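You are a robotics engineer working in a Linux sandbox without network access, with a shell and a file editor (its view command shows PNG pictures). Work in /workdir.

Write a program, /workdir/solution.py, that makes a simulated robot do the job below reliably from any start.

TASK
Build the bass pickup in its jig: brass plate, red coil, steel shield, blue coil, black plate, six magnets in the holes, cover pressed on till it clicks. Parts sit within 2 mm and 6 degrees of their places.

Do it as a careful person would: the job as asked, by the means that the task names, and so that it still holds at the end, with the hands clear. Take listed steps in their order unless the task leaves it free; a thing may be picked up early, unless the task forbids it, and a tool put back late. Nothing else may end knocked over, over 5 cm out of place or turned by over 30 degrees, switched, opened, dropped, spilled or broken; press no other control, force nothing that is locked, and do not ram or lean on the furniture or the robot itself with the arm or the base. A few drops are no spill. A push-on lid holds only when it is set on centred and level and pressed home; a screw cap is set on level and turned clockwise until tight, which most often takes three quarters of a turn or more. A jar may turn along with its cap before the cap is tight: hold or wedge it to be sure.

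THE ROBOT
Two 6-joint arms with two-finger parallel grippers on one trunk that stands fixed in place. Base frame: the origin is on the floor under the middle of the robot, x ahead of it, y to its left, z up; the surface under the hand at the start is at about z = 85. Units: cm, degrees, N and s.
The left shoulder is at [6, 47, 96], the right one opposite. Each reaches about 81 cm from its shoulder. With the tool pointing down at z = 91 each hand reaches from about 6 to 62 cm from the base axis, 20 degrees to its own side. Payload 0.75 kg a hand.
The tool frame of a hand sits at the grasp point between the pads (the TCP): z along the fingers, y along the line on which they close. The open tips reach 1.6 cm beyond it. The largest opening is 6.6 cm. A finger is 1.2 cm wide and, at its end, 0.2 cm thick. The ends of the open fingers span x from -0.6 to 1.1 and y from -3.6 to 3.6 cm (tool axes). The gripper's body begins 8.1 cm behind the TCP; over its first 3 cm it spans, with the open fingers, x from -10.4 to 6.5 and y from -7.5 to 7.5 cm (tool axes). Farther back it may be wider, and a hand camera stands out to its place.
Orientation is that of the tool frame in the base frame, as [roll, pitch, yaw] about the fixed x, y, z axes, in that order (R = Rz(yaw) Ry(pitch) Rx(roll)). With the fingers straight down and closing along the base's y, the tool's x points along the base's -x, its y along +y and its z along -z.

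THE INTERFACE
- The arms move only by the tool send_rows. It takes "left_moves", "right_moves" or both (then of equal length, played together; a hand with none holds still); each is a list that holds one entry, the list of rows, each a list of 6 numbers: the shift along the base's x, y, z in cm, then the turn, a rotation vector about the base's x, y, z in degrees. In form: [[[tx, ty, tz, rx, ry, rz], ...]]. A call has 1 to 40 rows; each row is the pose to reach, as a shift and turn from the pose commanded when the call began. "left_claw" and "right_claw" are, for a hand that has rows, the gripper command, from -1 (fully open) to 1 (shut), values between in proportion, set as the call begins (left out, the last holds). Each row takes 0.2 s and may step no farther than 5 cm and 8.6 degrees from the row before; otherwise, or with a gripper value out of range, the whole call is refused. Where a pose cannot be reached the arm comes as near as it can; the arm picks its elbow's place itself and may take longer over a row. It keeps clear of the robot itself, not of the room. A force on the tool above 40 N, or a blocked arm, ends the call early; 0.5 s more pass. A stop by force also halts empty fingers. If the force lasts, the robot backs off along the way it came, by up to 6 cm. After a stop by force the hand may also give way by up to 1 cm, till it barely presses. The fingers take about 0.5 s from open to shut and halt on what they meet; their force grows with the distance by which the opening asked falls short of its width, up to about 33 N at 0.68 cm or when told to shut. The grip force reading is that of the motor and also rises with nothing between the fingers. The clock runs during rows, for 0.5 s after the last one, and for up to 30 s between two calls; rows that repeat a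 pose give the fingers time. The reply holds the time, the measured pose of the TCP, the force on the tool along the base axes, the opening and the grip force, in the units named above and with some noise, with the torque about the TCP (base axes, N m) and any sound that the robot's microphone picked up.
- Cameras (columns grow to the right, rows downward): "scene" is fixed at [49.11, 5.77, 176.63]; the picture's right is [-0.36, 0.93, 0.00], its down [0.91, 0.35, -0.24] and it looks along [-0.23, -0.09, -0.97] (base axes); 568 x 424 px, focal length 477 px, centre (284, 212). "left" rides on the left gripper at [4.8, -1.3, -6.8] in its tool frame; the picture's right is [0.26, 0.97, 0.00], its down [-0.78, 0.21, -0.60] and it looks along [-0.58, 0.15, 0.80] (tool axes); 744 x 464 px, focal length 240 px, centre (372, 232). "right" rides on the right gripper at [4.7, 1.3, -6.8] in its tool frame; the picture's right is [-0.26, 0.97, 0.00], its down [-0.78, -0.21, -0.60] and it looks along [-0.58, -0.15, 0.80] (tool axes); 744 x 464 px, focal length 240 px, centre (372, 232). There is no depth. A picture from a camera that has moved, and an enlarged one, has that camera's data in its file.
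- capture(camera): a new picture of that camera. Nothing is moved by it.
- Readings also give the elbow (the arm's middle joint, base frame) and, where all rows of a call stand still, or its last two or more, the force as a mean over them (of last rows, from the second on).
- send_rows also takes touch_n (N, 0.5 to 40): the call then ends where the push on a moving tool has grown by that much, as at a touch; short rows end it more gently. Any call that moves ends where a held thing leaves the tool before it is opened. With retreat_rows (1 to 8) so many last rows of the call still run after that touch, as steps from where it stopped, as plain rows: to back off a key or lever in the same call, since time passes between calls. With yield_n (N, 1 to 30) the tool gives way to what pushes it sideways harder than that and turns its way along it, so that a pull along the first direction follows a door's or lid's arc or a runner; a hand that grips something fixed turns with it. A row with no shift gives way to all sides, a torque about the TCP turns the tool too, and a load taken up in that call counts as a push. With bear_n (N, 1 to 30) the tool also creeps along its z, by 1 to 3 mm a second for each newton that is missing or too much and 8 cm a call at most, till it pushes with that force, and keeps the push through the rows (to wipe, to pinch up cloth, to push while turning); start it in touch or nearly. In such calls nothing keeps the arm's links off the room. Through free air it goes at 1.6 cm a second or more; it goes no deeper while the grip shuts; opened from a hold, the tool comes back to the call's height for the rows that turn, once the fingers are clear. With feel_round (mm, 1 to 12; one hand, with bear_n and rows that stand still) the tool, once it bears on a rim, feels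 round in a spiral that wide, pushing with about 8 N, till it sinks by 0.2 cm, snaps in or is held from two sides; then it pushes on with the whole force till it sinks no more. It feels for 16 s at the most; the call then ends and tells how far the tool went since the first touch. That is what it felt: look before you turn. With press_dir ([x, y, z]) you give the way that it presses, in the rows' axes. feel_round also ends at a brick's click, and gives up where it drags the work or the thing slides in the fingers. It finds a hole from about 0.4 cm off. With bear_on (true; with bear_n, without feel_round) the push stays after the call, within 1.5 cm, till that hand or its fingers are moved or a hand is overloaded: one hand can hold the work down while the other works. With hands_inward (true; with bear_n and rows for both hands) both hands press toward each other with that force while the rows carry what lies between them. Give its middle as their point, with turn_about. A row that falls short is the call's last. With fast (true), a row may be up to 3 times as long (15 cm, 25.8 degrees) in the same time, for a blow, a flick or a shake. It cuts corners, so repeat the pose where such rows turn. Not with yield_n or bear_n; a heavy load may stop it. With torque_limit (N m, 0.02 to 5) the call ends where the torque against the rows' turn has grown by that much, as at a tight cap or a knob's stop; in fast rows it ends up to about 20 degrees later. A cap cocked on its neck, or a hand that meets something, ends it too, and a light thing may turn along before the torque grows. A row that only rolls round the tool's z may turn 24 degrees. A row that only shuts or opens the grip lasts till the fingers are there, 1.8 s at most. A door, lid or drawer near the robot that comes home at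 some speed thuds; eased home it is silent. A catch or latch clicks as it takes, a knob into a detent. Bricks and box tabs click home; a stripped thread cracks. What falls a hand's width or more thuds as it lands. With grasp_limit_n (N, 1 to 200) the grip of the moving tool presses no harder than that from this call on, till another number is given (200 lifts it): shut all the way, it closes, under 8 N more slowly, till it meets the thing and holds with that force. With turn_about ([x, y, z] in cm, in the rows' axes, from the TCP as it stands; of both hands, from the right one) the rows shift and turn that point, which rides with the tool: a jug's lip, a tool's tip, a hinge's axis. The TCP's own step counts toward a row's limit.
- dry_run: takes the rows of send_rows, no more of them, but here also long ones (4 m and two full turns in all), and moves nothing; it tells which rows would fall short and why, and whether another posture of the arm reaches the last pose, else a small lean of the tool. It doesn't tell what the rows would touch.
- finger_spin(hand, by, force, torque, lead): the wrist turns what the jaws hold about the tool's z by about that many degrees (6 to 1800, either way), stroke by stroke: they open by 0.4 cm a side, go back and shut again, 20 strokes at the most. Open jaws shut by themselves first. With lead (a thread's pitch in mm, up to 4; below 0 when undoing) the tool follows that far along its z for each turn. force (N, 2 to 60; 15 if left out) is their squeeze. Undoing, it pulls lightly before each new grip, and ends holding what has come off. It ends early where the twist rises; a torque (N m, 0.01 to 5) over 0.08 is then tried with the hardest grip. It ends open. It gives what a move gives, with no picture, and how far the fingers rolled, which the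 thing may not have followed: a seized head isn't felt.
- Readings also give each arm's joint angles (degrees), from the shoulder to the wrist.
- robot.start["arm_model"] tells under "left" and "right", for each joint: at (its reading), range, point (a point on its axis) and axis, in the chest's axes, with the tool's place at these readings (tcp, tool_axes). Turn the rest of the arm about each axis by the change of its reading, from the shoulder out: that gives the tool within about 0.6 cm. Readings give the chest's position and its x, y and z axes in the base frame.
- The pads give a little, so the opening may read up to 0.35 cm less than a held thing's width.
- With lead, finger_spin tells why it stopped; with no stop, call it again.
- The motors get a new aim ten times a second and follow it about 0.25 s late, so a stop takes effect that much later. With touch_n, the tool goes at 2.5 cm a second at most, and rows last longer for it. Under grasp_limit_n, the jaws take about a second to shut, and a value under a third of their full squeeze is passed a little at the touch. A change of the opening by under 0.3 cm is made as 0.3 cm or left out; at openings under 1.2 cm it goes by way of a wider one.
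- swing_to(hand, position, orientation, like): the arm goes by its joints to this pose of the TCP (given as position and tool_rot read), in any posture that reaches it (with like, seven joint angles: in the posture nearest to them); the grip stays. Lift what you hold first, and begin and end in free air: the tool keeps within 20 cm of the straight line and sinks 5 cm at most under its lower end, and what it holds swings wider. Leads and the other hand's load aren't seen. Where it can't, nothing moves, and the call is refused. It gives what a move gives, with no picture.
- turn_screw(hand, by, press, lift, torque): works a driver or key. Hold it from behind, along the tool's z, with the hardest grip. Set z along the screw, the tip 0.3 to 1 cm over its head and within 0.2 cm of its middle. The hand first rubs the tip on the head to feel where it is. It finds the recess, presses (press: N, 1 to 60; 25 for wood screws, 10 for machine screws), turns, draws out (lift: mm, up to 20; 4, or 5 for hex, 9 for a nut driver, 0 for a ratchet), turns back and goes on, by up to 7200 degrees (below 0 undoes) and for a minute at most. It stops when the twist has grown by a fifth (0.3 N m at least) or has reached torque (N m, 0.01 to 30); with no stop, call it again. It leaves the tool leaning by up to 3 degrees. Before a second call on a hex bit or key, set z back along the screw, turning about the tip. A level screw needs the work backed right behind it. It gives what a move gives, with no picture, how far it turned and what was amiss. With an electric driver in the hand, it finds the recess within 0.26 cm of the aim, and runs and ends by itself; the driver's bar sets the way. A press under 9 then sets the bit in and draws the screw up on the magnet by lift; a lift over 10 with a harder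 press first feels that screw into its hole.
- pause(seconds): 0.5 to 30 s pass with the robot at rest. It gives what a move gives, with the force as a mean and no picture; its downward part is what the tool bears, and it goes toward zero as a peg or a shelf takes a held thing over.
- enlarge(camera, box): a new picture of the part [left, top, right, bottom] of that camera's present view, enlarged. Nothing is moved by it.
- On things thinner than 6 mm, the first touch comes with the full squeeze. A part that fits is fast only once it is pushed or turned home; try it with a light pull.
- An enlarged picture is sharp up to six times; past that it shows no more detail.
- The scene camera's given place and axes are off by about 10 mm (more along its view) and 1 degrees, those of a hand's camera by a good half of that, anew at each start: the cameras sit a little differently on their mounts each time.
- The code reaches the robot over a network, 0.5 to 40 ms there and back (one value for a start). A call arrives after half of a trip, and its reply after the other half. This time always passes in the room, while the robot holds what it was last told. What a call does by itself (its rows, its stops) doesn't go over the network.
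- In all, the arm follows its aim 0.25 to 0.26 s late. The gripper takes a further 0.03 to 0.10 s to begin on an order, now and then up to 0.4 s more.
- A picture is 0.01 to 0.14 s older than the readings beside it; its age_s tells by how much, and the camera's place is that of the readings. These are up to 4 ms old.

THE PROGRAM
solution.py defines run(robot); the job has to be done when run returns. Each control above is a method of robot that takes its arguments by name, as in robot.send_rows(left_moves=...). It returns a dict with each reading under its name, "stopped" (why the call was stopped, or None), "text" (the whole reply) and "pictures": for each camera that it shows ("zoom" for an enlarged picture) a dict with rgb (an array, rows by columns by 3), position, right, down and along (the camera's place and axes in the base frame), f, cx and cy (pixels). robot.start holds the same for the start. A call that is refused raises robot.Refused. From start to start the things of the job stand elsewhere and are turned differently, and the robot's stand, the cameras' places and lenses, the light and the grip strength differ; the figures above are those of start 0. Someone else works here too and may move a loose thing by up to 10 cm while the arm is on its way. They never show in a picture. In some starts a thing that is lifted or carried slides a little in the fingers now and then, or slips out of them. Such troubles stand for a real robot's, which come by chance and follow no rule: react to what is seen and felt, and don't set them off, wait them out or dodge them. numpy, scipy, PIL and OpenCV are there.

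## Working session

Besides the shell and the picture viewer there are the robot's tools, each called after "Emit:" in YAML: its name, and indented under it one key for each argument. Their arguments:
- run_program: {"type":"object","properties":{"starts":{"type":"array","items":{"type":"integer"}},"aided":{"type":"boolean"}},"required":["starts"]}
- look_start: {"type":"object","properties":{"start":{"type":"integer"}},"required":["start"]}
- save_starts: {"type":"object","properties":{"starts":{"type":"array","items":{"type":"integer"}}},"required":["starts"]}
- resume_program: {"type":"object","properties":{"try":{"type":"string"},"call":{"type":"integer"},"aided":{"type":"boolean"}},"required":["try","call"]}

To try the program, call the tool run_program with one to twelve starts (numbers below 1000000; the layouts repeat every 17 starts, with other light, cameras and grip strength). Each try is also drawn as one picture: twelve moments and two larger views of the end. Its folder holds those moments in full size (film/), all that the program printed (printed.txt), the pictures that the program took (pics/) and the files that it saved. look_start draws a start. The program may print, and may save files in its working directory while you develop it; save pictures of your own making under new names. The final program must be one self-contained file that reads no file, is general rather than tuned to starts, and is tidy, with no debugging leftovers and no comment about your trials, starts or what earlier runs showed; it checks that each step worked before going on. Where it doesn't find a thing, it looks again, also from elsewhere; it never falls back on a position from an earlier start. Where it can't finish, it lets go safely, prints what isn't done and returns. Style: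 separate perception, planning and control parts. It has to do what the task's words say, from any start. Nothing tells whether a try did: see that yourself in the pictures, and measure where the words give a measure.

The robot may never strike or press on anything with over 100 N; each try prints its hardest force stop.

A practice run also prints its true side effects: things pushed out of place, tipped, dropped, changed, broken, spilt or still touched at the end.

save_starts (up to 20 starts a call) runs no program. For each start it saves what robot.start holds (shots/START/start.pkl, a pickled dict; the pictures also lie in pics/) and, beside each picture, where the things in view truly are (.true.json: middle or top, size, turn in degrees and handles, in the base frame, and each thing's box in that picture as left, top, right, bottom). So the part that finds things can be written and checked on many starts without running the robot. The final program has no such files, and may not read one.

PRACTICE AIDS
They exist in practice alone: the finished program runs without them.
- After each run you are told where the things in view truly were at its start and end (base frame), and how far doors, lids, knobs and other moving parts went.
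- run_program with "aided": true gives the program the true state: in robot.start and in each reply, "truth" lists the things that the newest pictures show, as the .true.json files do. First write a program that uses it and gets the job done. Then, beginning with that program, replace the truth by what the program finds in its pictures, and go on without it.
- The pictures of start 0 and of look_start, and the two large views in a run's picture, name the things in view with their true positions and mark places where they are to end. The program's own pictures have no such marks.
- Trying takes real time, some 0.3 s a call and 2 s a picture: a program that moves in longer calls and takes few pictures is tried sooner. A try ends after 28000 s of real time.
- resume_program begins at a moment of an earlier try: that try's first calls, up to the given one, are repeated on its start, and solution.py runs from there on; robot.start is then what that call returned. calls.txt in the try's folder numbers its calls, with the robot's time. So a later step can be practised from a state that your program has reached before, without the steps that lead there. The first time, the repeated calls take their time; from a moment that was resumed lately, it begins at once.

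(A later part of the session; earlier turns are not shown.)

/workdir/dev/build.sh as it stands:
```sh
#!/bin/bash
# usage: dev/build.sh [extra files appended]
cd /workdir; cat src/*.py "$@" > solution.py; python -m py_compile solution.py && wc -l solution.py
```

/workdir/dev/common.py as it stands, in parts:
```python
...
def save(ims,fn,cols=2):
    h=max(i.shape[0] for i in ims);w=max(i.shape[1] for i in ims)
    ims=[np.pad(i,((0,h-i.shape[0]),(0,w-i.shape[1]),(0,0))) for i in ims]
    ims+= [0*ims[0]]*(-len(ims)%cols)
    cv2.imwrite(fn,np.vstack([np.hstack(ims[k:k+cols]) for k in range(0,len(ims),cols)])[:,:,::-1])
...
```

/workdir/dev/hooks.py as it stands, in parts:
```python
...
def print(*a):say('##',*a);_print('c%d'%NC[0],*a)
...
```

```bash
cd /workdir && dev/build.sh && grep -c hooks solution.py; df -h /workdir | tail -1; du -sh runs; ls runs | tail -12
```

```text
1764 solution.py
0
/dev/vda        252G  5.8G   76G   8% /
4.3G	runs
021_start61
021_start62
021_start63
021_start64
021_start65
021_start66
021_start67
021_start68
022_start55
022_start56
022_start61
022_start66
```

Emit:
run_program:
  starts: [69,70,71,72,73,74,75,76,77,78,79,80]

```text
start 69: the program ran to its end; ended at 508 s after 388 calls; force stops 0; side effects: none; picture: runs/023_start69/film.png
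truly, at the start (base frame, cm): brass plate middle [47.8, 1.3, 87.7], turned -2.0 degrees; red coil middle [47.4, -11.5, 86.8], turned -2.0 degrees; steel shield middle [47.2, -17.7, 86.4], turned -2.0 degrees; blue coil middle [48.1, 7.7, 86.8], turned -2.0 degrees; black plate middle [47.6, -5.3, 86.4], turned -2.0 degrees; pole magnet middle [31.3, -19.0, 86.9], turned -80.0 degrees; pole magnet middle [31.9, -23.0, 86.9], turned -80.0 degrees; pole magnet middle [32.6, -26.9, 86.9], turned -80.0 degrees; pole magnet middle [35.0, -18.4, 86.9], turned -80.0 degrees; pole magnet middle [35.7, -22.3, 86.9], turned -80.0 degrees; pole magnet middle [36.3, -26.3, 86.9], turned -80.0 degrees; pickup cover middle [48.3, 14.3, 87.6], turned -2.0 degrees; magnet rack middle [33.8, -22.6, 85.7], turned -80.0 degrees; pickup parts rack middle [47.7, -1.9, 85.6], turned -92.0 degrees; felt buffing block middle [63.0, -23.0, 86.5], turned -78.0 degrees; sanding block middle [63.0, -11.0, 86.5], turned -10.0 degrees
truly, at the end (base frame, cm): brass plate middle [34.6, -6.0, 87.8], turned -90.0 degrees; black plate middle [34.6, -5.9, 89.2], turned 90.0 degrees; pole magnet middle [34.6, -3.4, 88.3], turned -81.0 degrees; pole magnet middle [34.6, -6.8, 88.3], turned -67.0 degrees; pole magnet middle [34.7, -10.2, 88.3], turned -66.0 degrees; pole magnet middle [34.6, -1.7, 88.3], turned -70.0 degrees; pole magnet middle [34.7, -5.1, 88.3], turned -57.0 degrees; pole magnet middle [34.6, -8.5, 88.3], turned -63.0 degrees; pickup cover middle [34.6, -6.0, 88.3], turned -90.0 degrees; magnet rack middle [33.5, -22.9, 85.7], turned -79.0 degrees; wax tin lid middle [65.0, -33.0, 87.9], turned -90.0 degrees; wax tin middle [65.0, -33.0, 86.4], turned -90.0 degrees; felt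 buffing block middle [63.0, -23.0, 86.5], turned -78.0 degrees
The pickup is built.

start 70: the program ran to its end; ended at 557 s after 421 calls; force stops 0; side effects: none; picture: runs/023_start70/film.png
truly, at the start (base frame, cm): brass plate middle [41.7, 6.0, 87.7], turned 0.0 degrees; red coil middle [41.7, -6.8, 86.8], turned 0.0 degrees; steel shield middle [41.7, -13.0, 86.4], turned 0.0 degrees; blue coil middle [41.6, 12.4, 86.8], turned 0.0 degrees; black plate middle [41.7, -0.6, 86.4], turned 0.0 degrees; pole magnet middle [26.6, -9.2, 86.9], turned -93.0 degrees; pole magnet middle [26.4, -13.2, 86.9], turned -93.0 degrees; pole magnet middle [26.2, -17.2, 86.9], turned -93.0 degrees; pole magnet middle [30.4, -9.4, 86.9], turned -93.0 degrees; pole magnet middle [30.2, -13.4, 86.9], turned -93.0 degrees; pole magnet middle [30.0, -17.4, 86.9], turned -93.0 degrees; pickup cover middle [41.6, 19.0, 87.6], turned 0.0 degrees; magnet rack middle [28.3, -13.3, 85.7], turned -93.0 degrees; pickup parts rack middle [41.7, 2.8, 85.6], turned -90.0 degrees; felt buffing block middle [58.0, -13.0, 86.5], turned -78.0 degrees; wax tin lid middle [60.0, -23.0, 87.9], turned -90.0 degrees
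truly, at the end (base frame, cm): brass plate middle [29.6, 4.0, 87.8], turned -90.0 degrees; black plate middle [29.6, 3.9, 89.2], turned 90.0 degrees; pole magnet middle [29.6, 8.2, 88.3], turned -81.0 degrees; pole magnet middle [29.6, 4.8, 88.3], turned -86.0 degrees; pole magnet middle [29.6, 1.4, 88.3], turned -85.0 degrees; pole magnet middle [29.6, 6.5, 88.3], turned -83.0 degrees; pole magnet middle [29.6, 3.1, 88.3], turned -81.0 degrees; pole magnet middle [29.6, -0.3, 88.3], turned -75.0 degrees; pickup cover middle [29.6, 4.0, 88.3], turned -90.0 degrees; magnet rack middle [28.1, -13.7, 85.7], turned -93.0 degrees; wax tin lid middle [60.0, -23.0, 87.9], turned -90.0 degrees; wax tin middle [60.0, -23.0, 86.4], turned -90.0 degrees
The pickup is built.

start 71: the program ran to its end; ended at 521 s after 397 calls; force stops 0; side effects: none; picture: runs/023_start71/film.png
truly, at the start (base frame, cm): brass plate middle [47.4, 5.8, 87.7], turned 1.0 degrees; red coil middle [47.6, -7.0, 86.8], turned 1.0 degrees; steel shield middle [47.6, -13.2, 86.4], turned 1.0 degrees; blue coil middle [47.4, 12.2, 86.8], turned 1.0 degrees; black plate middle [47.5, -0.8, 86.4], turned 1.0 degrees; pole magnet middle [32.2, -9.9, 86.9], turned -81.0 degrees; pole magnet middle [32.8, -13.8, 86.9], turned -81.0 degrees; pole magnet middle [33.4, -17.8, 86.9], turned -81.0 degrees; pole magnet middle [36.0, -9.3, 86.9], turned -81.0 degrees; pole magnet middle [36.6, -13.3, 86.9], turned -81.0 degrees; pole magnet middle [37.2, -17.2, 86.9], turned -81.0 degrees; pickup cover middle [47.3, 18.8, 87.6], turned 1.0 degrees; magnet rack middle [34.7, -13.6, 85.7], turned -81.0 degrees; pickup parts rack middle [47.5, 2.6, 85.6], turned -89.0 degrees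; felt buffing block middle [63.0, -8.0, 86.5], turned -78.0 degrees; wax tin lid middle [65.0, -18.0, 87.9], turned -90.0 degrees
truly, at the end (base frame, cm): brass plate middle [34.6, 9.0, 87.8], turned -90.0 degrees; black plate middle [34.6, 9.0, 89.2], turned 90.0 degrees; pole magnet middle [34.7, 11.5, 88.3], turned -63.0 degrees; pole magnet middle [34.7, 8.1, 88.3], turned -70.0 degrees; pole magnet middle [34.6, 4.7, 88.3], turned -70.0 degrees; pole magnet middle [34.6, 13.2, 88.3], turned -75.0 degrees; pole magnet middle [34.6, 9.8, 88.3], turned -63.0 degrees; pole magnet middle [34.6, 6.4, 88.3], turned -60.0 degrees; pickup cover middle [34.6, 9.0, 88.3], turned -90.0 degrees; magnet rack middle [34.6, -13.6, 85.7], turned -81.0 degrees
The pickup is built.

start 72: the program ran to its end; ended at 514 s after 405 calls; force stops 0; side effects: none; picture: runs/023_start72/film.png
truly, at the start (base frame, cm): brass plate middle [47.5, 6.2, 87.7], turned -2.0 degrees; red coil middle [47.0, -6.5, 86.8], turned -2.0 degrees; steel shield middle [46.8, -12.7, 86.4], turned -2.0 degrees; blue coil middle [47.7, 12.6, 86.8], turned -2.0 degrees; black plate middle [47.2, -0.3, 86.4], turned -2.0 degrees; pole magnet middle [31.4, -19.5, 86.9], turned -94.0 degrees; pole magnet middle [31.2, -23.5, 86.9], turned -94.0 degrees; pole magnet middle [30.9, -27.5, 86.9], turned -94.0 degrees; pole magnet middle [35.2, -19.7, 86.9], turned -94.0 degrees; pole magnet middle [35.0, -23.7, 86.9], turned -94.0 degrees; pole magnet middle [34.7, -27.7, 86.9], turned -94.0 degrees; pickup cover middle [48.0, 19.2, 87.6], turned -2.0 degrees; magnet rack middle [33.1, -23.6, 85.7], turned -94.0 degrees; pickup parts rack middle [47.4, 3.1, 85.6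], turned -92.0 degrees; felt buffing block middle [63.0, -18.0, 86.5], turned -78.0 degrees; wax tin lid middle [65.0, -28.0, 87.9], turned -90.0 degrees
truly, at the end (base frame, cm): brass plate middle [34.6, -1.0, 87.8], turned -90.0 degrees; black plate middle [34.6, -1.0, 89.2], turned -90.0 degrees; pole magnet middle [34.6, 3.3, 88.3], turned -78.0 degrees; pole magnet middle [34.6, -0.1, 88.3], turned -77.0 degrees; pole magnet middle [34.6, -3.5, 88.3], turned -81.0 degrees; pole magnet middle [34.6, 1.6, 88.3], turned -75.0 degrees; pole magnet middle [34.6, -1.8, 88.3], turned -73.0 degrees; pole magnet middle [34.7, -5.2, 88.3], turned -75.0 degrees; pickup cover middle [34.6, -1.0, 88.3], turned -90.0 degrees; magnet rack middle [33.0, -23.7, 85.7], turned -92.0 degrees
The pickup is built.

start 73: the program ran to its end; ended at 513 s after 402 calls; force stops 0; side effects: none; picture: runs/023_start73/film.png
truly, at the start (base frame, cm): brass plate middle [42.4, 1.9, 87.7], turned -1.0 degrees; red coil middle [42.2, -10.9, 86.8], turned -1.0 degrees; steel shield middle [42.1, -17.1, 86.4], turned -1.0 degrees; blue coil middle [42.5, 8.3, 86.8], turned -1.0 degrees; black plate middle [42.3, -4.7, 86.4], turned -1.0 degrees; pole magnet middle [28.1, -16.1, 86.9], turned -105.0 degrees; pole magnet middle [27.1, -19.9, 86.9], turned -105.0 degrees; pole magnet middle [26.0, -23.8, 86.9], turned -105.0 degrees; pole magnet middle [31.8, -17.0, 86.9], turned -105.0 degrees; pole magnet middle [30.7, -20.9, 86.9], turned -105.0 degrees; pole magnet middle [29.7, -24.8, 86.9], turned -105.0 degrees; pickup cover middle [42.6, 14.9, 87.6], turned -1.0 degrees; magnet rack middle [28.9, -20.4, 85.7], turned -105.0 degrees; wax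 tin lid middle [60.0, -28.0, 87.9], turned -90.0 degrees; felt buffing block middle [58.0, -18.0, 86.5], turned -78.0 degrees; wax tin middle [60.0, -28.0, 86.4], turned -90.0 degrees
truly, at the end (base frame, cm): brass plate middle [29.6, -1.0, 87.8], turned -90.0 degrees; black plate middle [29.6, -1.0, 89.2], turned 90.0 degrees; pole magnet middle [29.6, 3.3, 88.3], turned -95.0 degrees; pole magnet middle [29.6, -0.1, 88.3], turned -97.0 degrees; pole magnet middle [29.6, -3.5, 88.3], turned -96.0 degrees; pole magnet middle [29.6, 1.6, 88.3], turned -93.0 degrees; pole magnet middle [29.6, -1.8, 88.3], turned -86.0 degrees; pole magnet middle [29.6, -5.2, 88.3], turned -75.0 degrees; pickup cover middle [29.6, -1.0, 88.3], turned -90.0 degrees; magnet rack middle [28.7, -20.8, 85.7], turned -105.0 degrees; wax tin lid middle [60.0, -28.0, 87.9], turned -90.0 degrees; wax tin middle [60.0, -28.0, 86.4], turned -90.0 degrees
The pickup is built.

start 74: the program ran to its end; ended at 554 s after 443 calls; force stops 0; side effects: none; picture: runs/023_start74/film.png
truly, at the start (base frame, cm): brass plate middle [47.4, 0.6, 87.7], turned -1.0 degrees; red coil middle [47.1, -12.2, 86.8], turned -1.0 degrees; steel shield middle [47.0, -18.4, 86.4], turned -1.0 degrees; blue coil middle [47.5, 7.0, 86.8], turned -1.0 degrees; black plate middle [47.2, -6.0, 86.4], turned -1.0 degrees; pole magnet middle [33.1, -14.3, 86.9], turned -97.0 degrees; pole magnet middle [32.6, -18.2, 86.9], turned -97.0 degrees; pole magnet middle [32.1, -22.2, 86.9], turned -97.0 degrees; pole magnet middle [36.9, -14.7, 86.9], turned -97.0 degrees; pole magnet middle [36.4, -18.7, 86.9], turned -97.0 degrees; pole magnet middle [35.9, -22.7, 86.9], turned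 -97.0 degrees; pickup cover middle [47.6, 13.6, 87.6], turned -1.0 degrees; magnet rack middle [34.5, -18.5, 85.7], turned -97.0 degrees; pickup parts rack middle [47.3, -2.6, 85.6], turned -91.0 degrees; sanding block middle [63.0, -6.0, 86.5], turned -10.0 degrees; felt buffing block middle [63.0, -18.0, 86.5], turned -78.0 degrees
truly, at the end (base frame, cm): brass plate middle [34.6, -1.0, 87.8], turned -90.0 degrees; black plate middle [34.6, -0.9, 89.2], turned 90.0 degrees; pole magnet middle [34.6, 3.3, 88.3], turned -87.0 degrees; pole magnet middle [34.6, -0.1, 88.3], turned -86.0 degrees; pole magnet middle [34.6, -3.5, 88.3], turned -85.0 degrees; pole magnet middle [34.6, 1.6, 88.3], turned -82.0 degrees; pole magnet middle [34.6, -1.8, 88.3], turned -80.0 degrees; pole magnet middle [34.6, -5.2, 88.3], turned -81.0 degrees; pickup cover middle [34.6, -1.0, 88.3], turned -90.0 degrees; magnet rack middle [34.1, -18.8, 85.7], turned -98.0 degrees; wax tin lid middle [65.0, -28.0, 87.9], turned -90.0 degrees
The pickup is built.

start 75: the program ran to its end; ended at 573 s after 463 calls; force stops 0; side effects: none; picture: runs/023_start75/film.png
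truly, at the start (base frame, cm): brass plate middle [42.8, 16.9, 87.7], turned 2.0 degrees; red coil middle [43.2, 4.1, 86.8], turned 2.0 degrees; steel shield middle [43.5, -2.1, 86.4], turned 2.0 degrees; blue coil middle [42.6, 23.3, 86.8], turned 2.0 degrees; black plate middle [43.0, 10.3, 86.4], turned 2.0 degrees; pole magnet middle [27.4, -8.0, 86.9], turned -89.0 degrees; pole magnet middle [27.5, -12.0, 86.9], turned -89.0 degrees; pole magnet middle [27.5, -16.0, 86.9], turned -89.0 degrees; pole magnet middle [31.2, -7.9, 86.9], turned -89.0 degrees; pole magnet middle [31.3, -11.9, 86.9], turned -89.0 degrees; pole magnet middle [31.3, -15.9, 86.9], turned -89.0 degrees; pickup cover middle [42.4, 29.9, 87.6], turned 2.0 degrees; magnet rack middle [29.4, -12.0, 85.7], turned -89.0 degrees; pickup parts rack middle [42.9, 13.7, 85.6], turned -88.0 degrees; sanding block middle [58.0, 4.0, 86.5], turned -10.0 degrees; felt buffing block middle [58.0, -8.0, 86.5], turned -78.0 degrees
truly, at the end (base frame, cm): brass plate middle [29.6, 9.0, 87.8], turned -90.0 degrees; black plate middle [29.6, 9.0, 89.2], turned -90.0 degrees; pole magnet middle [29.6, 11.5, 88.3], turned -74.0 degrees; pole magnet middle [29.6, 8.1, 88.3], turned -76.0 degrees; pole magnet middle [29.6, 4.7, 88.3], turned -69.0 degrees; pole magnet middle [29.6, 13.2, 88.3], turned -69.0 degrees; pole magnet middle [29.6, 9.8, 88.3], turned -74.0 degrees; pole magnet middle [29.6, 6.4, 88.3], turned -72.0 degrees; pickup cover middle [29.6, 9.0, 88.3], turned -91.0 degrees; magnet rack middle [29.1, -12.0, 85.7], turned -88.0 degrees; pickup parts rack middle [42.9, 13.7, 85.6], turned -88.0 degrees; wax tin lid middle [60.0, -18.0, 87.9], turned -90.0 degrees
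The pickup is built.

start 76: the program ran to its end; ended at 537 s after 428 calls; force stops 0; side effects: none; picture: runs/023_start76/film.png
truly, at the start (base frame, cm): brass plate middle [47.4, 6.8, 87.7], turned 0.0 degrees; red coil middle [47.3, -6.0, 86.8], turned 0.0 degrees; steel shield middle [47.3, -12.2, 86.4], turned 0.0 degrees; blue coil middle [47.4, 13.2, 86.8], turned 0.0 degrees; black plate middle [47.3, 0.2, 86.4], turned 0.0 degrees; pole magnet middle [32.5, -3.9, 86.9], turned -94.0 degrees; pole magnet middle [32.2, -7.9, 86.9], turned -94.0 degrees; pole magnet middle [31.9, -11.9, 86.9], turned -94.0 degrees; pole magnet middle [36.3, -4.2, 86.9], turned -94.0 degrees; pole magnet middle [36.0, -8.2, 86.9], turned -94.0 degrees; pole magnet middle [35.7, -12.2, 86.9], turned -94.0 degrees; pickup cover middle [47.5, 19.8, 87.6], turned 0.0 degrees; magnet rack middle [34.1, -8.1, 85.7], turned -94.0 degrees; pickup parts rack middle [47.4, 3.6, 85.6], turned -90.0 degrees; sanding block middle [63.0, 4.0, 86.5], turned -10.0 degrees; felt buffing block middle [63.0, -8.0, 86.5], turned -78.0 degrees
truly, at the end (base frame, cm): black plate middle [34.6, 9.0, 89.2], turned -90.0 degrees; pole magnet middle [34.6, 13.2, 88.3], turned -78.0 degrees; pole magnet middle [34.6, 9.8, 88.3], turned -84.0 degrees; pole magnet middle [34.6, 6.4, 88.3], turned -87.0 degrees; pole magnet middle [34.6, 11.5, 88.3], turned -86.0 degrees; pole magnet middle [34.6, 8.1, 88.3], turned -87.0 degrees; pole magnet middle [34.6, 4.7, 88.3], turned -85.0 degrees; pickup cover middle [34.6, 9.0, 88.3], turned -89.0 degrees; magnet rack middle [34.1, -8.2, 85.7], turned -96.0 degrees
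The pickup is built.

start 77: the program ran to its end; ended at 562 s after 452 calls; force stops 0; side effects: none; picture: runs/023_start77/film.png
truly, at the start (base frame, cm): brass plate middle [47.8, 8.0, 87.7], turned -1.0 degrees; red coil middle [47.6, -4.8, 86.8], turned -1.0 degrees; steel shield middle [47.5, -11.0, 86.4], turned -1.0 degrees; blue coil middle [47.9, 14.4, 86.8], turned -1.0 degrees; black plate middle [47.7, 1.4, 86.4], turned -1.0 degrees; pole magnet middle [32.2, -6.1, 86.9], turned -91.0 degrees; pole magnet middle [32.1, -10.1, 86.9], turned -91.0 degrees; pole magnet middle [32.0, -14.1, 86.9], turned -91.0 degrees; pole magnet middle [36.0, -6.2, 86.9], turned -91.0 degrees; pole magnet middle [35.9, -10.2, 86.9], turned -91.0 degrees; pole magnet middle [35.8, -14.2, 86.9], turned -91.0 degrees; pickup cover middle [48.0, 21.0, 87.6], turned -1.0 degrees; magnet rack middle [34.0, -10.2, 85.7], turned -91.0 degrees; pickup parts rack middle [47.7, 4.8, 85.6], turned -91.0 degrees; sanding block middle [63.0, 4.0, 86.5], turned -10.0 degrees; felt buffing block middle [63.0, -8.0, 86.5], turned -78.0 degrees
truly, at the end (base frame, cm): black plate middle [34.6, 9.0, 89.2], turned -90.0 degrees; pole magnet middle [34.6, 13.2, 88.3], turned -77.0 degrees; pole magnet middle [34.6, 9.8, 88.3], turned -79.0 degrees; pole magnet middle [34.6, 6.4, 88.3], turned -73.0 degrees; pole magnet middle [34.6, 11.5, 88.3], turned -82.0 degrees; pole magnet middle [34.6, 8.1, 88.3], turned -77.0 degrees; pole magnet middle [34.6, 4.7, 88.3], turned -79.0 degrees; pickup cover middle [34.6, 9.0, 88.3], turned -89.0 degrees; magnet rack middle [33.9, -10.2, 85.7], turned -91.0 degrees
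Trying again, as the fingers missed the brass plate.
The pickup is built.

start 78: the program ran to its end; ended at 573 s after 456 calls; force stops 0; side effects: none; picture: runs/023_start78/film.png
truly, at the start (base frame, cm): brass plate middle [53.0, -1.3, 87.7], turned -3.0 degrees; red coil middle [52.4, -14.1, 86.8], turned -3.0 degrees; steel shield middle [52.1, -20.3, 86.4], turned -3.0 degrees; blue coil middle [53.3, 5.1, 86.8], turned -3.0 degrees; black plate middle [52.7, -7.9, 86.4], turned -3.0 degrees; pole magnet middle [37.2, -16.0, 86.9], turned -96.0 degrees; pole magnet middle [36.8, -20.0, 86.9], turned -96.0 degrees; pole magnet middle [36.3, -24.0, 86.9], turned -96.0 degrees; pole magnet middle [41.0, -16.5, 86.9], turned -96.0 degrees; pole magnet middle [40.5, -20.4, 86.9], turned -96.0 degrees; pole magnet middle [40.1, -24.4, 86.9], turned -96.0 degrees; pickup cover middle [53.6, 11.7, 87.6], turned -3.0 degrees; magnet rack middle [38.7, -20.2, 85.7], turned -96.0 degrees; pickup parts rack middle [52.8, -4.5, 85.6], turned -93.0 degrees
truly, at the end (base frame, cm): brass plate middle [39.6, -1.0, 87.8], turned 90.0 degrees; black plate middle [39.6, -0.9, 89.2], turned 90.0 degrees; pole magnet middle [39.7, 3.3, 88.3], turned -83.0 degrees; pole magnet middle [39.6, -0.1, 88.3], turned -85.0 degrees; pole magnet middle [39.6, -3.5, 88.3], turned -91.0 degrees; pole magnet middle [39.6, 1.6, 88.3], turned -87.0 degrees; pole magnet middle [39.6, -1.8, 88.3], turned -79.0 degrees; pole magnet middle [39.6, -5.2, 88.3], turned -78.0 degrees; pickup cover middle [39.6, -1.0, 88.3], turned -90.0 degrees; magnet rack middle [38.5, -20.5, 85.7], turned -95.0 degrees
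The pickup is built.

start 79: the program ran to its end; ended at 506 s after 409 calls; force stops 0; side effects: none; picture: runs/023_start79/film.png
truly, at the start (base frame, cm): brass plate middle [42.2, 9.7, 87.7], turned 2.0 degrees; red coil middle [42.6, -3.1, 86.8], turned 2.0 degrees; steel shield middle [42.8, -9.3, 86.4], turned 2.0 degrees; blue coil middle [42.0, 16.1, 86.8], turned 2.0 degrees; black plate middle [42.4, 3.1, 86.4], turned 2.0 degrees; pole magnet middle [26.6, -4.5, 86.9], turned -87.0 degrees; pole magnet middle [26.8, -8.5, 86.9], turned -87.0 degrees; pole magnet middle [27.1, -12.5, 86.9], turned -87.0 degrees; pole magnet middle [30.4, -4.3, 86.9], turned -87.0 degrees; pole magnet middle [30.6, -8.3, 86.9], turned -87.0 degrees; pole magnet middle [30.8, -12.3, 86.9], turned -87.0 degrees; pickup cover middle [41.8, 22.7, 87.6], turned 2.0 degrees; magnet rack middle [28.7, -8.4, 85.7], turned -87.0 degrees; pickup parts rack middle [42.3, 6.5, 85.6], turned -88.0 degrees; sanding block middle [58.0, 4.0, 86.5], turned -10.0 degrees; felt buffing block middle [58.0, -8.0, 86.5], turned -78.0 degrees
truly, at the end (base frame, cm): brass plate middle [29.6, 9.0, 87.8], turned -90.0 degrees; black plate middle [29.6, 9.0, 89.2], turned -90.0 degrees; pole magnet middle [29.6, 11.5, 88.3], turned -85.0 degrees; pole magnet middle [29.6, 8.1, 88.3], turned -74.0 degrees; pole magnet middle [29.6, 4.8, 88.3], turned -79.0 degrees; pole magnet middle [29.6, 13.2, 88.3], turned -75.0 degrees; pole magnet middle [29.6, 9.8, 88.3], turned -74.0 degrees; pole magnet middle [29.6, 6.4, 88.3], turned -71.0 degrees; pickup cover middle [29.6, 9.0, 88.3], turned -90.0 degrees; magnet rack middle [28.7, -8.5, 85.7], turned -88.0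 degrees; pickup parts rack middle [42.3, 6.5, 85.6], turned -88.0 degrees
The pickup is built.

start 80: the program ran to its end; ended at 1123 s after 644 calls; force stops 0; side effects: none; picture: runs/023_start80/film.png
truly, at the start (base frame, cm): brass plate middle [42.1, 8.4, 87.7], turned -1.0 degrees; red coil middle [41.9, -4.4, 86.8], turned -1.0 degrees; steel shield middle [41.8, -10.6, 86.4], turned -1.0 degrees; blue coil middle [42.1, 14.8, 86.8], turned -1.0 degrees; black plate middle [42.0, 1.8, 86.4], turned -1.0 degrees; pole magnet middle [25.3, -7.0, 86.9], turned -88.0 degrees; pole magnet middle [25.4, -11.0, 86.9], turned -88.0 degrees; pole magnet middle [25.6, -15.0, 86.9], turned -88.0 degrees; pole magnet middle [29.1, -6.9, 86.9], turned -88.0 degrees; pole magnet middle [29.2, -10.9, 86.9], turned -88.0 degrees; pole magnet middle [29.3, -14.9, 86.9], turned -88.0 degrees; pickup cover middle [42.2, 21.4, 87.6], turned -1.0 degrees; magnet rack middle [27.3, -10.9, 85.7], turned -88.0 degrees; pickup parts rack middle [42.0, 5.2, 85.6], turned -91.0 degrees; sanding block middle [58.0, 4.0, 86.5], turned -10.0 degrees; felt buffing block middle [58.0, -8.0, 86.5], turned -78.0 degrees
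truly, at the end (base frame, cm): brass plate middle [29.6, 9.0, 87.8], turned -90.0 degrees; red coil middle [29.6, 8.9, 87.4], turned 90.0 degrees; blue coil middle [29.6, 9.0, 88.6], turned -90.0 degrees; black plate middle [29.6, 9.0, 89.2], turned -90.0 degrees; pole magnet middle [29.6, 11.5, 88.3], turned -82.0 degrees; pole magnet middle [29.6, 8.1, 88.3], turned -83.0 degrees; pole magnet middle [29.6, 4.7, 88.3], turned -81.0 degrees; pole magnet middle [29.6, 13.2, 88.3], turned -77.0 degrees; pole magnet middle [29.5, 9.8, 88.3], turned -80.0 degrees; pole magnet middle [29.5, 6.4, 88.3], turned -78.0 degrees; pickup cover middle [43.3, 25.3, 86.9], turned 3.0 degrees; magnet rack middle [27.2, -11.1, 85.7], turned -88.0 degrees
Trying again, as the fingers do not get down beside the magnet.
Trying again, as the fingers do not get down beside the magnet.
Trying again, as the fingers missed the magnet.
Trying again, as the fingers missed the magnet.
Trying again, as the magnet is not where it was.
Trying again, as the cover is not to be found.
Trying again, as the cover is not to be found.
Trying again, as the cover is not to be found.
Trying again, as the cover is not to be found.
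Trying again, as the cover is not to be found.
Trying again, as the cover is not to be found.
Trying again, as the cover is not to be found.
Trying again, as the cover is not to be found.
Giving up, as 8 attempts at one step failed. Not done: cover, pressing the cover home.
```

View /workdir/runs/023_start80/film.png

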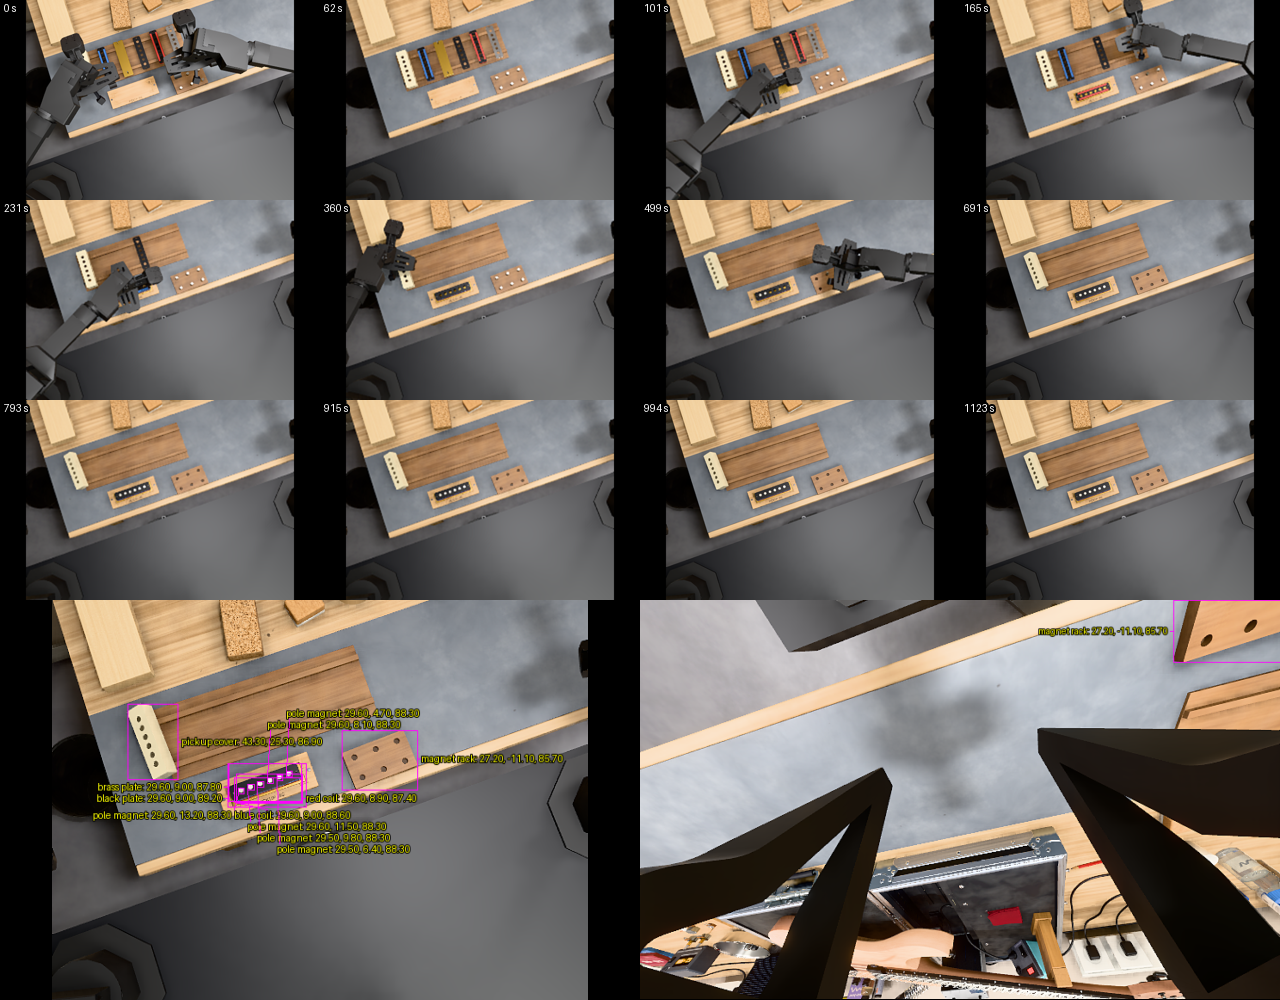

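```bash
cd /workdir/runs/023_start80 && ls | head; ls pics | wc -l; ls pics | grep scene; head -5 calls.txt; cat printed.txt | head -20; ls film
```

```text
calls.txt
film
film.png
pics
printed.txt
solution.py
396
000_scene.json
000_scene.png
014_scene.json
014_scene.png
292_scene.json
292_scene.png
497_scene.json
497_scene.png
522_scene.json
522_scene.png
547_scene.json
547_scene.png
572_scene.json
572_scene.png
597_scene.json
597_scene.png
622_scene.json
622_scene.png
647_scene.json
647_scene.png
672_scene.json
672_scene.png
1 1.6 s send_rows
2 1.7 s capture
3 3.3 s send_rows
4 3.3 s capture
5 4.9 s send_rows
Trying again, as the fingers do not get down beside the magnet.
Trying again, as the fingers do not get down beside the magnet.
Trying again, as the fingers missed the magnet.
Trying again, as the fingers missed the magnet.
Trying again, as the magnet is not where it was.
Trying again, as the cover is not to be found.
Trying again, as the cover is not to be found.
Trying again, as the cover is not to be found.
Trying again, as the cover is not to be found.
Trying again, as the cover is not to be found.
Trying again, as the cover is not to be found.
Trying again, as the cover is not to be found.
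Trying again, as the cover is not to be found.
Giving up, as 8 attempts at one step failed. Not done: cover, pressing the cover home.
00_0s.png
01_62s.png
02_101s.png
03_165s.png
04_231s.png
05_360s.png
06_499s.png
07_691s.png
08_793s.png
09_915s.png
10_994s.png
11_1123s.png
```

```bash
cd /workdir/runs/023_start80 && python -c "
from PIL import Image
import glob
fs=sorted(glob.glob('film/*.png'))[:6]
ims=[Image.open(f) for f in fs]
print(ims[0].size)
W=Image.new('RGB',(1500,800))
for i,im in enumerate(ims):
    W.paste(im.crop((20,20,320,260)).resize((500,400),Image.LANCZOS),((i%3)*500,(i//3)*400))
W.save('/workdir/dev/a.png')
"; awk '{printf "%s:%s:%s ", $1,$2,substr($4,1,1)} NR==330{exit}' calls.txt | fold -w 220; ls pics | grep png | head -120 | tr '\n' ' '
```

```text
(640, 400)
1:1.6:s 2:1.7:c 3:3.3:s 4:3.3:c 5:4.9:s 6:4.9:c 7:8.2:s 8:8.2:c 9:9.8:s 10:9.9:c 11:11.4:s 12:11.5:c 13:13.0:c 14:20.5:s 15:20.6:c 16:24.2:s 17:24.2:c 18:28.4:s 19:33.0:s 20:33.0:c 21:36.0:s 22:36.0:c 23:48.4:s 24:48.5:c
 25:52.2:s 26:52.2:c 27:56.2:s 28:56.2:c 29:62.2:s 30:64.9:s 31:65.0:c 32:69.6:s 33:69.6:c 34:74.1:s 35:74.2:c 36:76.8:s 37:78.2:s 38:78.2:c 39:81.9:s 40:82.9:s 41:83.8:s 42:85.4:s 43:87.1:s 44:91.5:s 45:91.5:c 46:95.2:s
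 47:95.3:c 48:97.9:s 49:99.0:s 50:99.1:c 51:100.9:s 52:101.9:s 53:102.8:s 54:103.7:s 55:104.7:s 56:105.6:s 57:106.6:s 58:107.5:s 59:108.5:s 60:109.4:s 61:109.4:c 62:111.9:s 63:111.9:c 64:115.2:s 65:116.4:s 66:120.6:s 67:
124.9:s 68:125.0:c 69:126.2:s 70:127.4:s 71:127.4:c 72:129.0:s 73:129.9:s 74:130.8:s 75:131.8:s 76:133.3:s 77:135.1:s 78:139.5:s 79:139.5:c 80:142.2:s 81:142.2:c 82:144.1:s 83:145.3:s 84:145.3:c 85:146.5:s 86:147.5:s 87:
148.4:s 88:149.3:s 89:150.3:s 90:151.2:s 91:151.3:c 92:152.7:s 93:153.6:s 94:154.6:s 95:155.5:s 96:157.5:s 97:157.5:c 98:159.8:s 99:161.0:s 100:165.2:s 101:165.2:c 102:166.7:s 103:168.0:s 104:168.1:c 105:169.5:s 106:170.
4:s 107:171.4:s 108:172.9:s 109:174.7:s 110:179.1:s 111:179.1:c 112:182.2:s 113:182.3:c 114:184.4:s 115:185.6:s 116:185.6:c 117:187.0:s 118:187.9:s 119:188.9:s 120:189.8:s 121:190.8:s 122:190.8:c 123:192.3:s 124:193.2:s 
125:195.2:s 126:195.2:c 127:197.7:s 128:198.8:s 129:203.6:s 130:207.2:s 131:207.2:c 132:209.9:s 133:211.3:s 134:211.3:c 135:214.3:s 136:215.3:s 137:216.2:s 138:217.2:s 139:218.7:s 140:220.5:s 141:224.9:s 142:224.9:c 143:
228.8:s 144:228.8:c 145:231.2:s 146:232.3:s 147:232.4:c 148:234.1:s 149:235.0:s 150:236.0:s 151:236.9:s 152:237.8:s 153:238.8:s 154:239.7:s 155:240.7:s 156:240.7:c 157:242.1:s 158:243.0:s 159:245.2:s 160:245.2:c 161:247.
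4:s 162:248.6:s 163:252.9:s 164:252.9:c 165:255.3:s 166:256.7:s 167:256.7:c 168:259.2:s 169:260.2:s 170:261.7:s 171:263.5:s 172:267.4:s 173:267.5:c 174:271.0:s 175:271.1:c 176:274.2:s 177:275.1:s 178:275.2:c 179:276.8:s 
180:277.7:s 181:278.6:s 182:279.6:s 183:280.5:s 184:281.5:s 185:281.5:c 186:284.1:s 187:284.1:c 188:286.8:s 189:288.0:s 190:291.3:s 191:291.4:c 192:293.6:s 193:294.9:s 194:295.0:c 195:297.5:s 196:298.5:s 197:299.4:s 198:
300.4:s 199:301.3:s 200:302.3:s 201:303.2:s 202:304.1:s 203:305.7:s 204:306.8:s 205:308.4:s 206:308.4:c 207:311.2:s 208:312.5:s 209:312.6:c 210:315.8:s 211:317.0:s 212:317.9:s 213:318.9:s 214:319.8:s 215:320.7:s 216:321.
7:s 217:322.6:s 218:324.2:s 219:325.3:s 220:327.1:s 221:327.1:c 222:329.4:s 223:331.0:s 224:331.0:c 225:333.4:s 226:334.3:s 227:335.2:s 228:336.2:s 229:337.1:s 230:338.1:s 231:339.0:s 232:340.0:s 233:340.9:s 234:341.9:s 
235:342.8:s 236:344.3:s 237:346.5:s 238:348.1:s 239:349.2:s 240:351.0:s 241:351.0:c 242:352.9:s 243:354.3:s 244:354.4:c 245:356.6:s 246:357.6:s 247:358.5:s 248:359.4:s 249:360.4:s 250:362.0:s 251:363.8:s 252:365.3:s 253:
366.5:s 254:368.0:s 255:368.1:c 256:372.6:s 257:372.7:c 258:376.8:s 259:376.8:c 260:379.6:s 261:379.6:c 262:383.9:s 263:388.5:s 264:388.5:c 265:391.6:s 266:391.6:c 267:400.6:s 268:400.7:c 269:404.6:s 270:404.7:c 271:409.
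7:s 272:409.7:c 273:414.8:s 274:417.5:s 275:417.6:c 276:420.3:s 277:420.4:c 278:424.6:s 279:424.6:c 280:428.6:s 281:428.7:c 282:430.6:s 283:432.0:s 284:432.0:c 285:433.8:s 286:434.8:s 287:435.7:s 288:437.2:s 289:439.0:s 
290:442.2:s 291:442.2:c 292:444.3:s 293:445.5:s 294:445.5:c 295:446.8:s 296:447.7:s 297:448.7:s 298:449.6:s 299:450.6:s 300:451.5:s 301:451.6:c 302:452.7:s 303:454.5:s 304:454.5:c 305:456.5:s 306:457.6:s 307:460.4:s 308:
460.4:c 309:461.9:s 310:463.2:s 311:463.3:c 312:465.0:s 313:465.9:s 314:466.9:s 315:467.8:s 316:469.4:s 317:471.1:s 318:474.3:s 319:474.3:c 320:476.1:s 321:477.2:s 322:477.3:c 323:478.5:s 324:479.4:s 325:480.4:s 326:481.
3:s 327:482.2:s 328:483.2:s 329:484.1:s 330:485.1:s 000_left.png 000_right.png 000_scene.png 002_left.png 004_left.png 006_left.png 009_right.png 011_right.png 013_right.png 014_scene.png 017_left.png 019_left.png 023_right.png 026_right.png 029_right.png 031_right.png 034_right.png 038_left.png 041_left.png 043_left.png 047_left.png 056_left.png 059_left.png 062_left.png 075_left.png 077_left.png 084_right.png 087_right.png 097_right.png 099_right.png 102_right.png 110_right.png 117_right.png 122_right.png 125_right.png 133_right.png 135_right.png 139_right.png 145_right.png 150_right.png 156_left.png 159_left.png 168_left.png 170_left.png 174_left.png 183_left.png 188_left.png 192_left.png 195_left.png 202_left.png 204_left.png 208_left.png 215_left.png 217_left.png 222_left.png 225_left.png 238_left.png 241_left.png 254_left.png 257_left.png 275_left.png 278_left.png 290_left.png 292_scene.png 294_left.png 296_left.png 299_right.png 301_right.png 304_right.png 306_right.png 308_right.png 311_left.png 313_left.png 316_left.png 318_left.png 321_left.png 328_left.png 331_left.png 339_left.png 342_left.png 346_left.png 349_left.png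 358_left.png 361_left.png 370_left.png 373_left.png 379_right.png 382_right.png 391_right.png 394_right.png 402_right.png 406_right.png 410_right.png 413_right.png 421_right.png 424_right.png 429_right.png 433_right.png 437_right.png 440_right.png 448_right.png 452_right.png 458_right.png 461_right.png 465_right.png 468_right.png 476_right.png 482_right.png 489_right.png 493_right.png 497_scene.png 499_left.png 501_left.png 504_right.png 506_right.png 508_right.png 510_right.png 513_right.png 516_left.png 518_left.png 
```

View /workdir/dev/a.png

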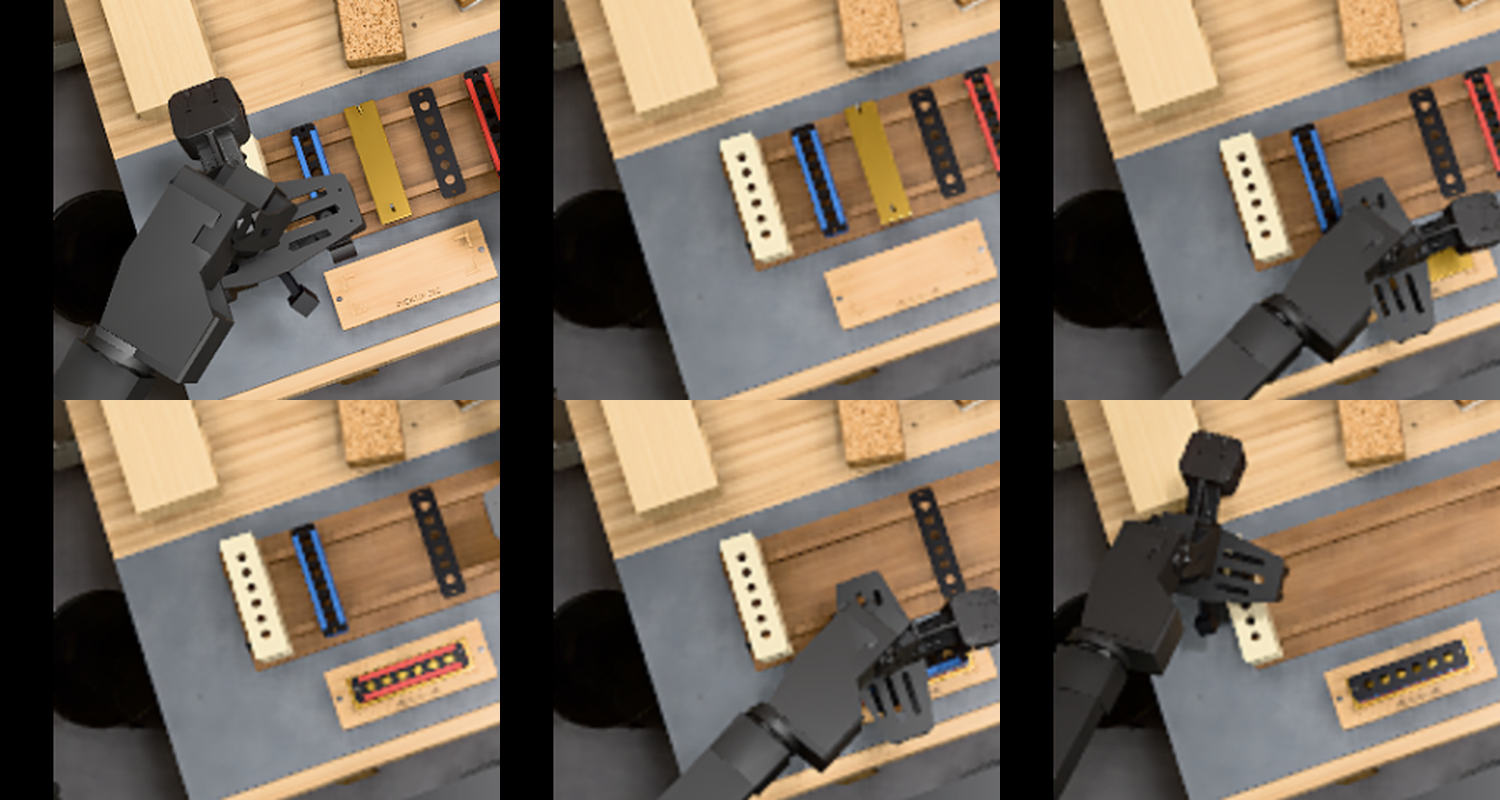

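```bash
cd /workdir && cat dev/t20.py; cat dev/common.py | head -40; cd runs/023_start80; python -c "
from PIL import Image
fs=['014_scene','017_left','019_left','023_right','026_right','029_right','031_right','034_right','222_left']
W=Image.new('RGB',(1500,936))
for i,f in enumerate(fs):
    im=Image.open('pics/%s.png'%f)
    W.paste(im.resize((500,312),Image.LANCZOS),((i%3)*500,(i//3)*312))
W.save('/workdir/dev/a.png')
"
```

```text
# offline survey: scene picture + saved survey looks
exec(open('dev/replay.py').read().split("if __name__")[0])
import io,contextlib,re
from PIL import Image
for d in sys.argv[1:]:
    f=sorted(glob.glob(d+'/pics/*scene.png'))[1];J=json.load(open(f[:-3]+'json'));J['rgb']=np.array(Image.open(f).convert('RGB'))
    scene=View(J);S=Stock();T=truth(int(d.split('start')[1])%17);t0=time.time()
    S.guess_missing(scene,scene.camera);S.gauge(scene);miss=[n for n in TINTS if n not in S.named]
    N=int(re.search(r'views (\d+)',open(d+'/trace.txt').read()).group(1));sights=[];done=set();searched=0;log=[]
    for n in range(1,N+1):
        L,v=load(d,n);a=arms[L['side']];e=eyes[L['side']]
        if L['side'] not in done:a.calibration.state=L['state'].copy();a.calibration.covariance=L['cov'].copy();done.add(L['side'])
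        else:a.calibration.travelled(L['q']-a.joints)
        a.joints=L['q'];a.opening=L['opening'];e.mount=L['mount'];e.held=None
        def cap():e.view=v;return v
        e.capture=cap
        if e.look(S.things):sights.append((e.view,e.camera));S.review(*sights[-1])
        log.append(' '.join('%s%d'%(t.name[:2],100*t.support) for t in S.named.values() if t.seen>100 and t.support<.7))
        if n>=4:
            u=S.unproven;S.prove_missing(sights[searched:]);searched=len(sights)
            if not S.unproven:break
    S.conclude(sights)
    print(d[-7:],'n',n,'miss',miss,u,S.unproven,'%.0fs'%(time.time()-t0),compare(list(S.named.values()),T),[t.name for t in S.named.values() if t.frame[2,3]<86 and t.name not in FURNISHINGS],log)
import sys,pickle,json,time,glob
def src(*names):
    return '\n'.join(open(f).read() for n in names for f in sorted(glob.glob('/workdir/src/%s*.py'%n)))
def draw(view,camera,things,blockers=(),s=2,gamma=1):
    im=cv2.resize((255*(view.rgb/255.)**gamma).astype(np.uint8),None,fx=s,fy=s,interpolation=cv2.INTER_CUBIC)
    for t in things:
        e=visible_edges(view,camera,t,list(things)+list(blockers))
        if not len(e[0]): continue
        pts,off,w,_=measure(view,camera,t.frame,e,2)
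        for p,o,ww in zip(view.project(pts,camera),off,w/e[2]):
            c=(0,255,0) if abs(o)<1 and ww>.3 else (255,0,255)
            cv2.circle(im,(int((p[0]*s-.5)*16),int((p[1]*s-.5)*16)),12,c,-1,cv2.LINE_AA,4)
    return im
def save(ims,fn,cols=2):
    h=max(i.shape[0] for i in ims);w=max(i.shape[1] for i in ims)
    ims=[np.pad(i,((0,h-i.shape[0]),(0,w-i.shape[1]),(0,0))) for i in ims]
    ims+= [0*ims[0]]*(-len(ims)%cols)
    cv2.imwrite(fn,np.vstack([np.hstack(ims[k:k+cols]) for k in range(0,len(ims),cols)])[:,:,::-1])
def truth(i):
    T={}
    for c in ['scene','left','right']:
        for t in json.load(open(f'/workdir/shots/{i}/pics/000_{c}.true.json'))['things']: T[(t['name'],tuple(t['centre']))]=t
    out=[]
    for t in T.values():
        n={'pole magnet':'magnet','pickup cover':'cover','pickup parts rack':'parts rack'}.get(t['name'],t['name'])
        if n in SHAPES: out.append(Thing(n,flat_pose([t['centre'][0],t['centre'][1],t['foot_top_z'][0]],t['yaw'])))
    return out
def truth_of(lst):
    out=[]
    for t in lst:
        n={'pole magnet':'magnet','pickup cover':'cover','pickup parts rack':'parts rack'}.get(t['name'],t['name'])
        if n in SHAPES: out.append(Thing(n,flat_pose([t['centre'][0],t['centre'][1],t['foot_top_z'][0]],t['yaw'])))
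    return out
def compare(things,T):
    "similarity fit of estimate to truth"
    P=[(t,min((u for u in T if u.name==t.name or {u.name,t.name}=={'black plate','steel shield'}),key=lambda u:norm(u.frame[:2,3]-t.frame[:2,3]))) for t in things if t.name!='magnet' and any(u.name==t.name for u in T)]
    P=[(t,u) for t,u in P if norm(u.frame[:2,3]-t.frame[:2,3])<5.5]
    a=np.array([complex(*t.frame[:2,3]) for t,u in P]);b=np.array([complex(*u.frame[:2,3]) for t,u in P])
    k=np.vdot(b-b.mean(),a-a.mean())/np.vdot(b-b.mean(),b-b.mean());r=a-a.mean()-k*(b-b.mean())
    return 'scale %.3f yaw %.1f shift (%.1f %.1f) res '%(abs(k),np.angle(k,deg=True),(a-b).mean().real,(a-b).mean().imag)+' '.join('%s(%.2f %.2f)'%(t.name[:3],x.real,x.imag) for (t,u),x in zip(P,r))
```

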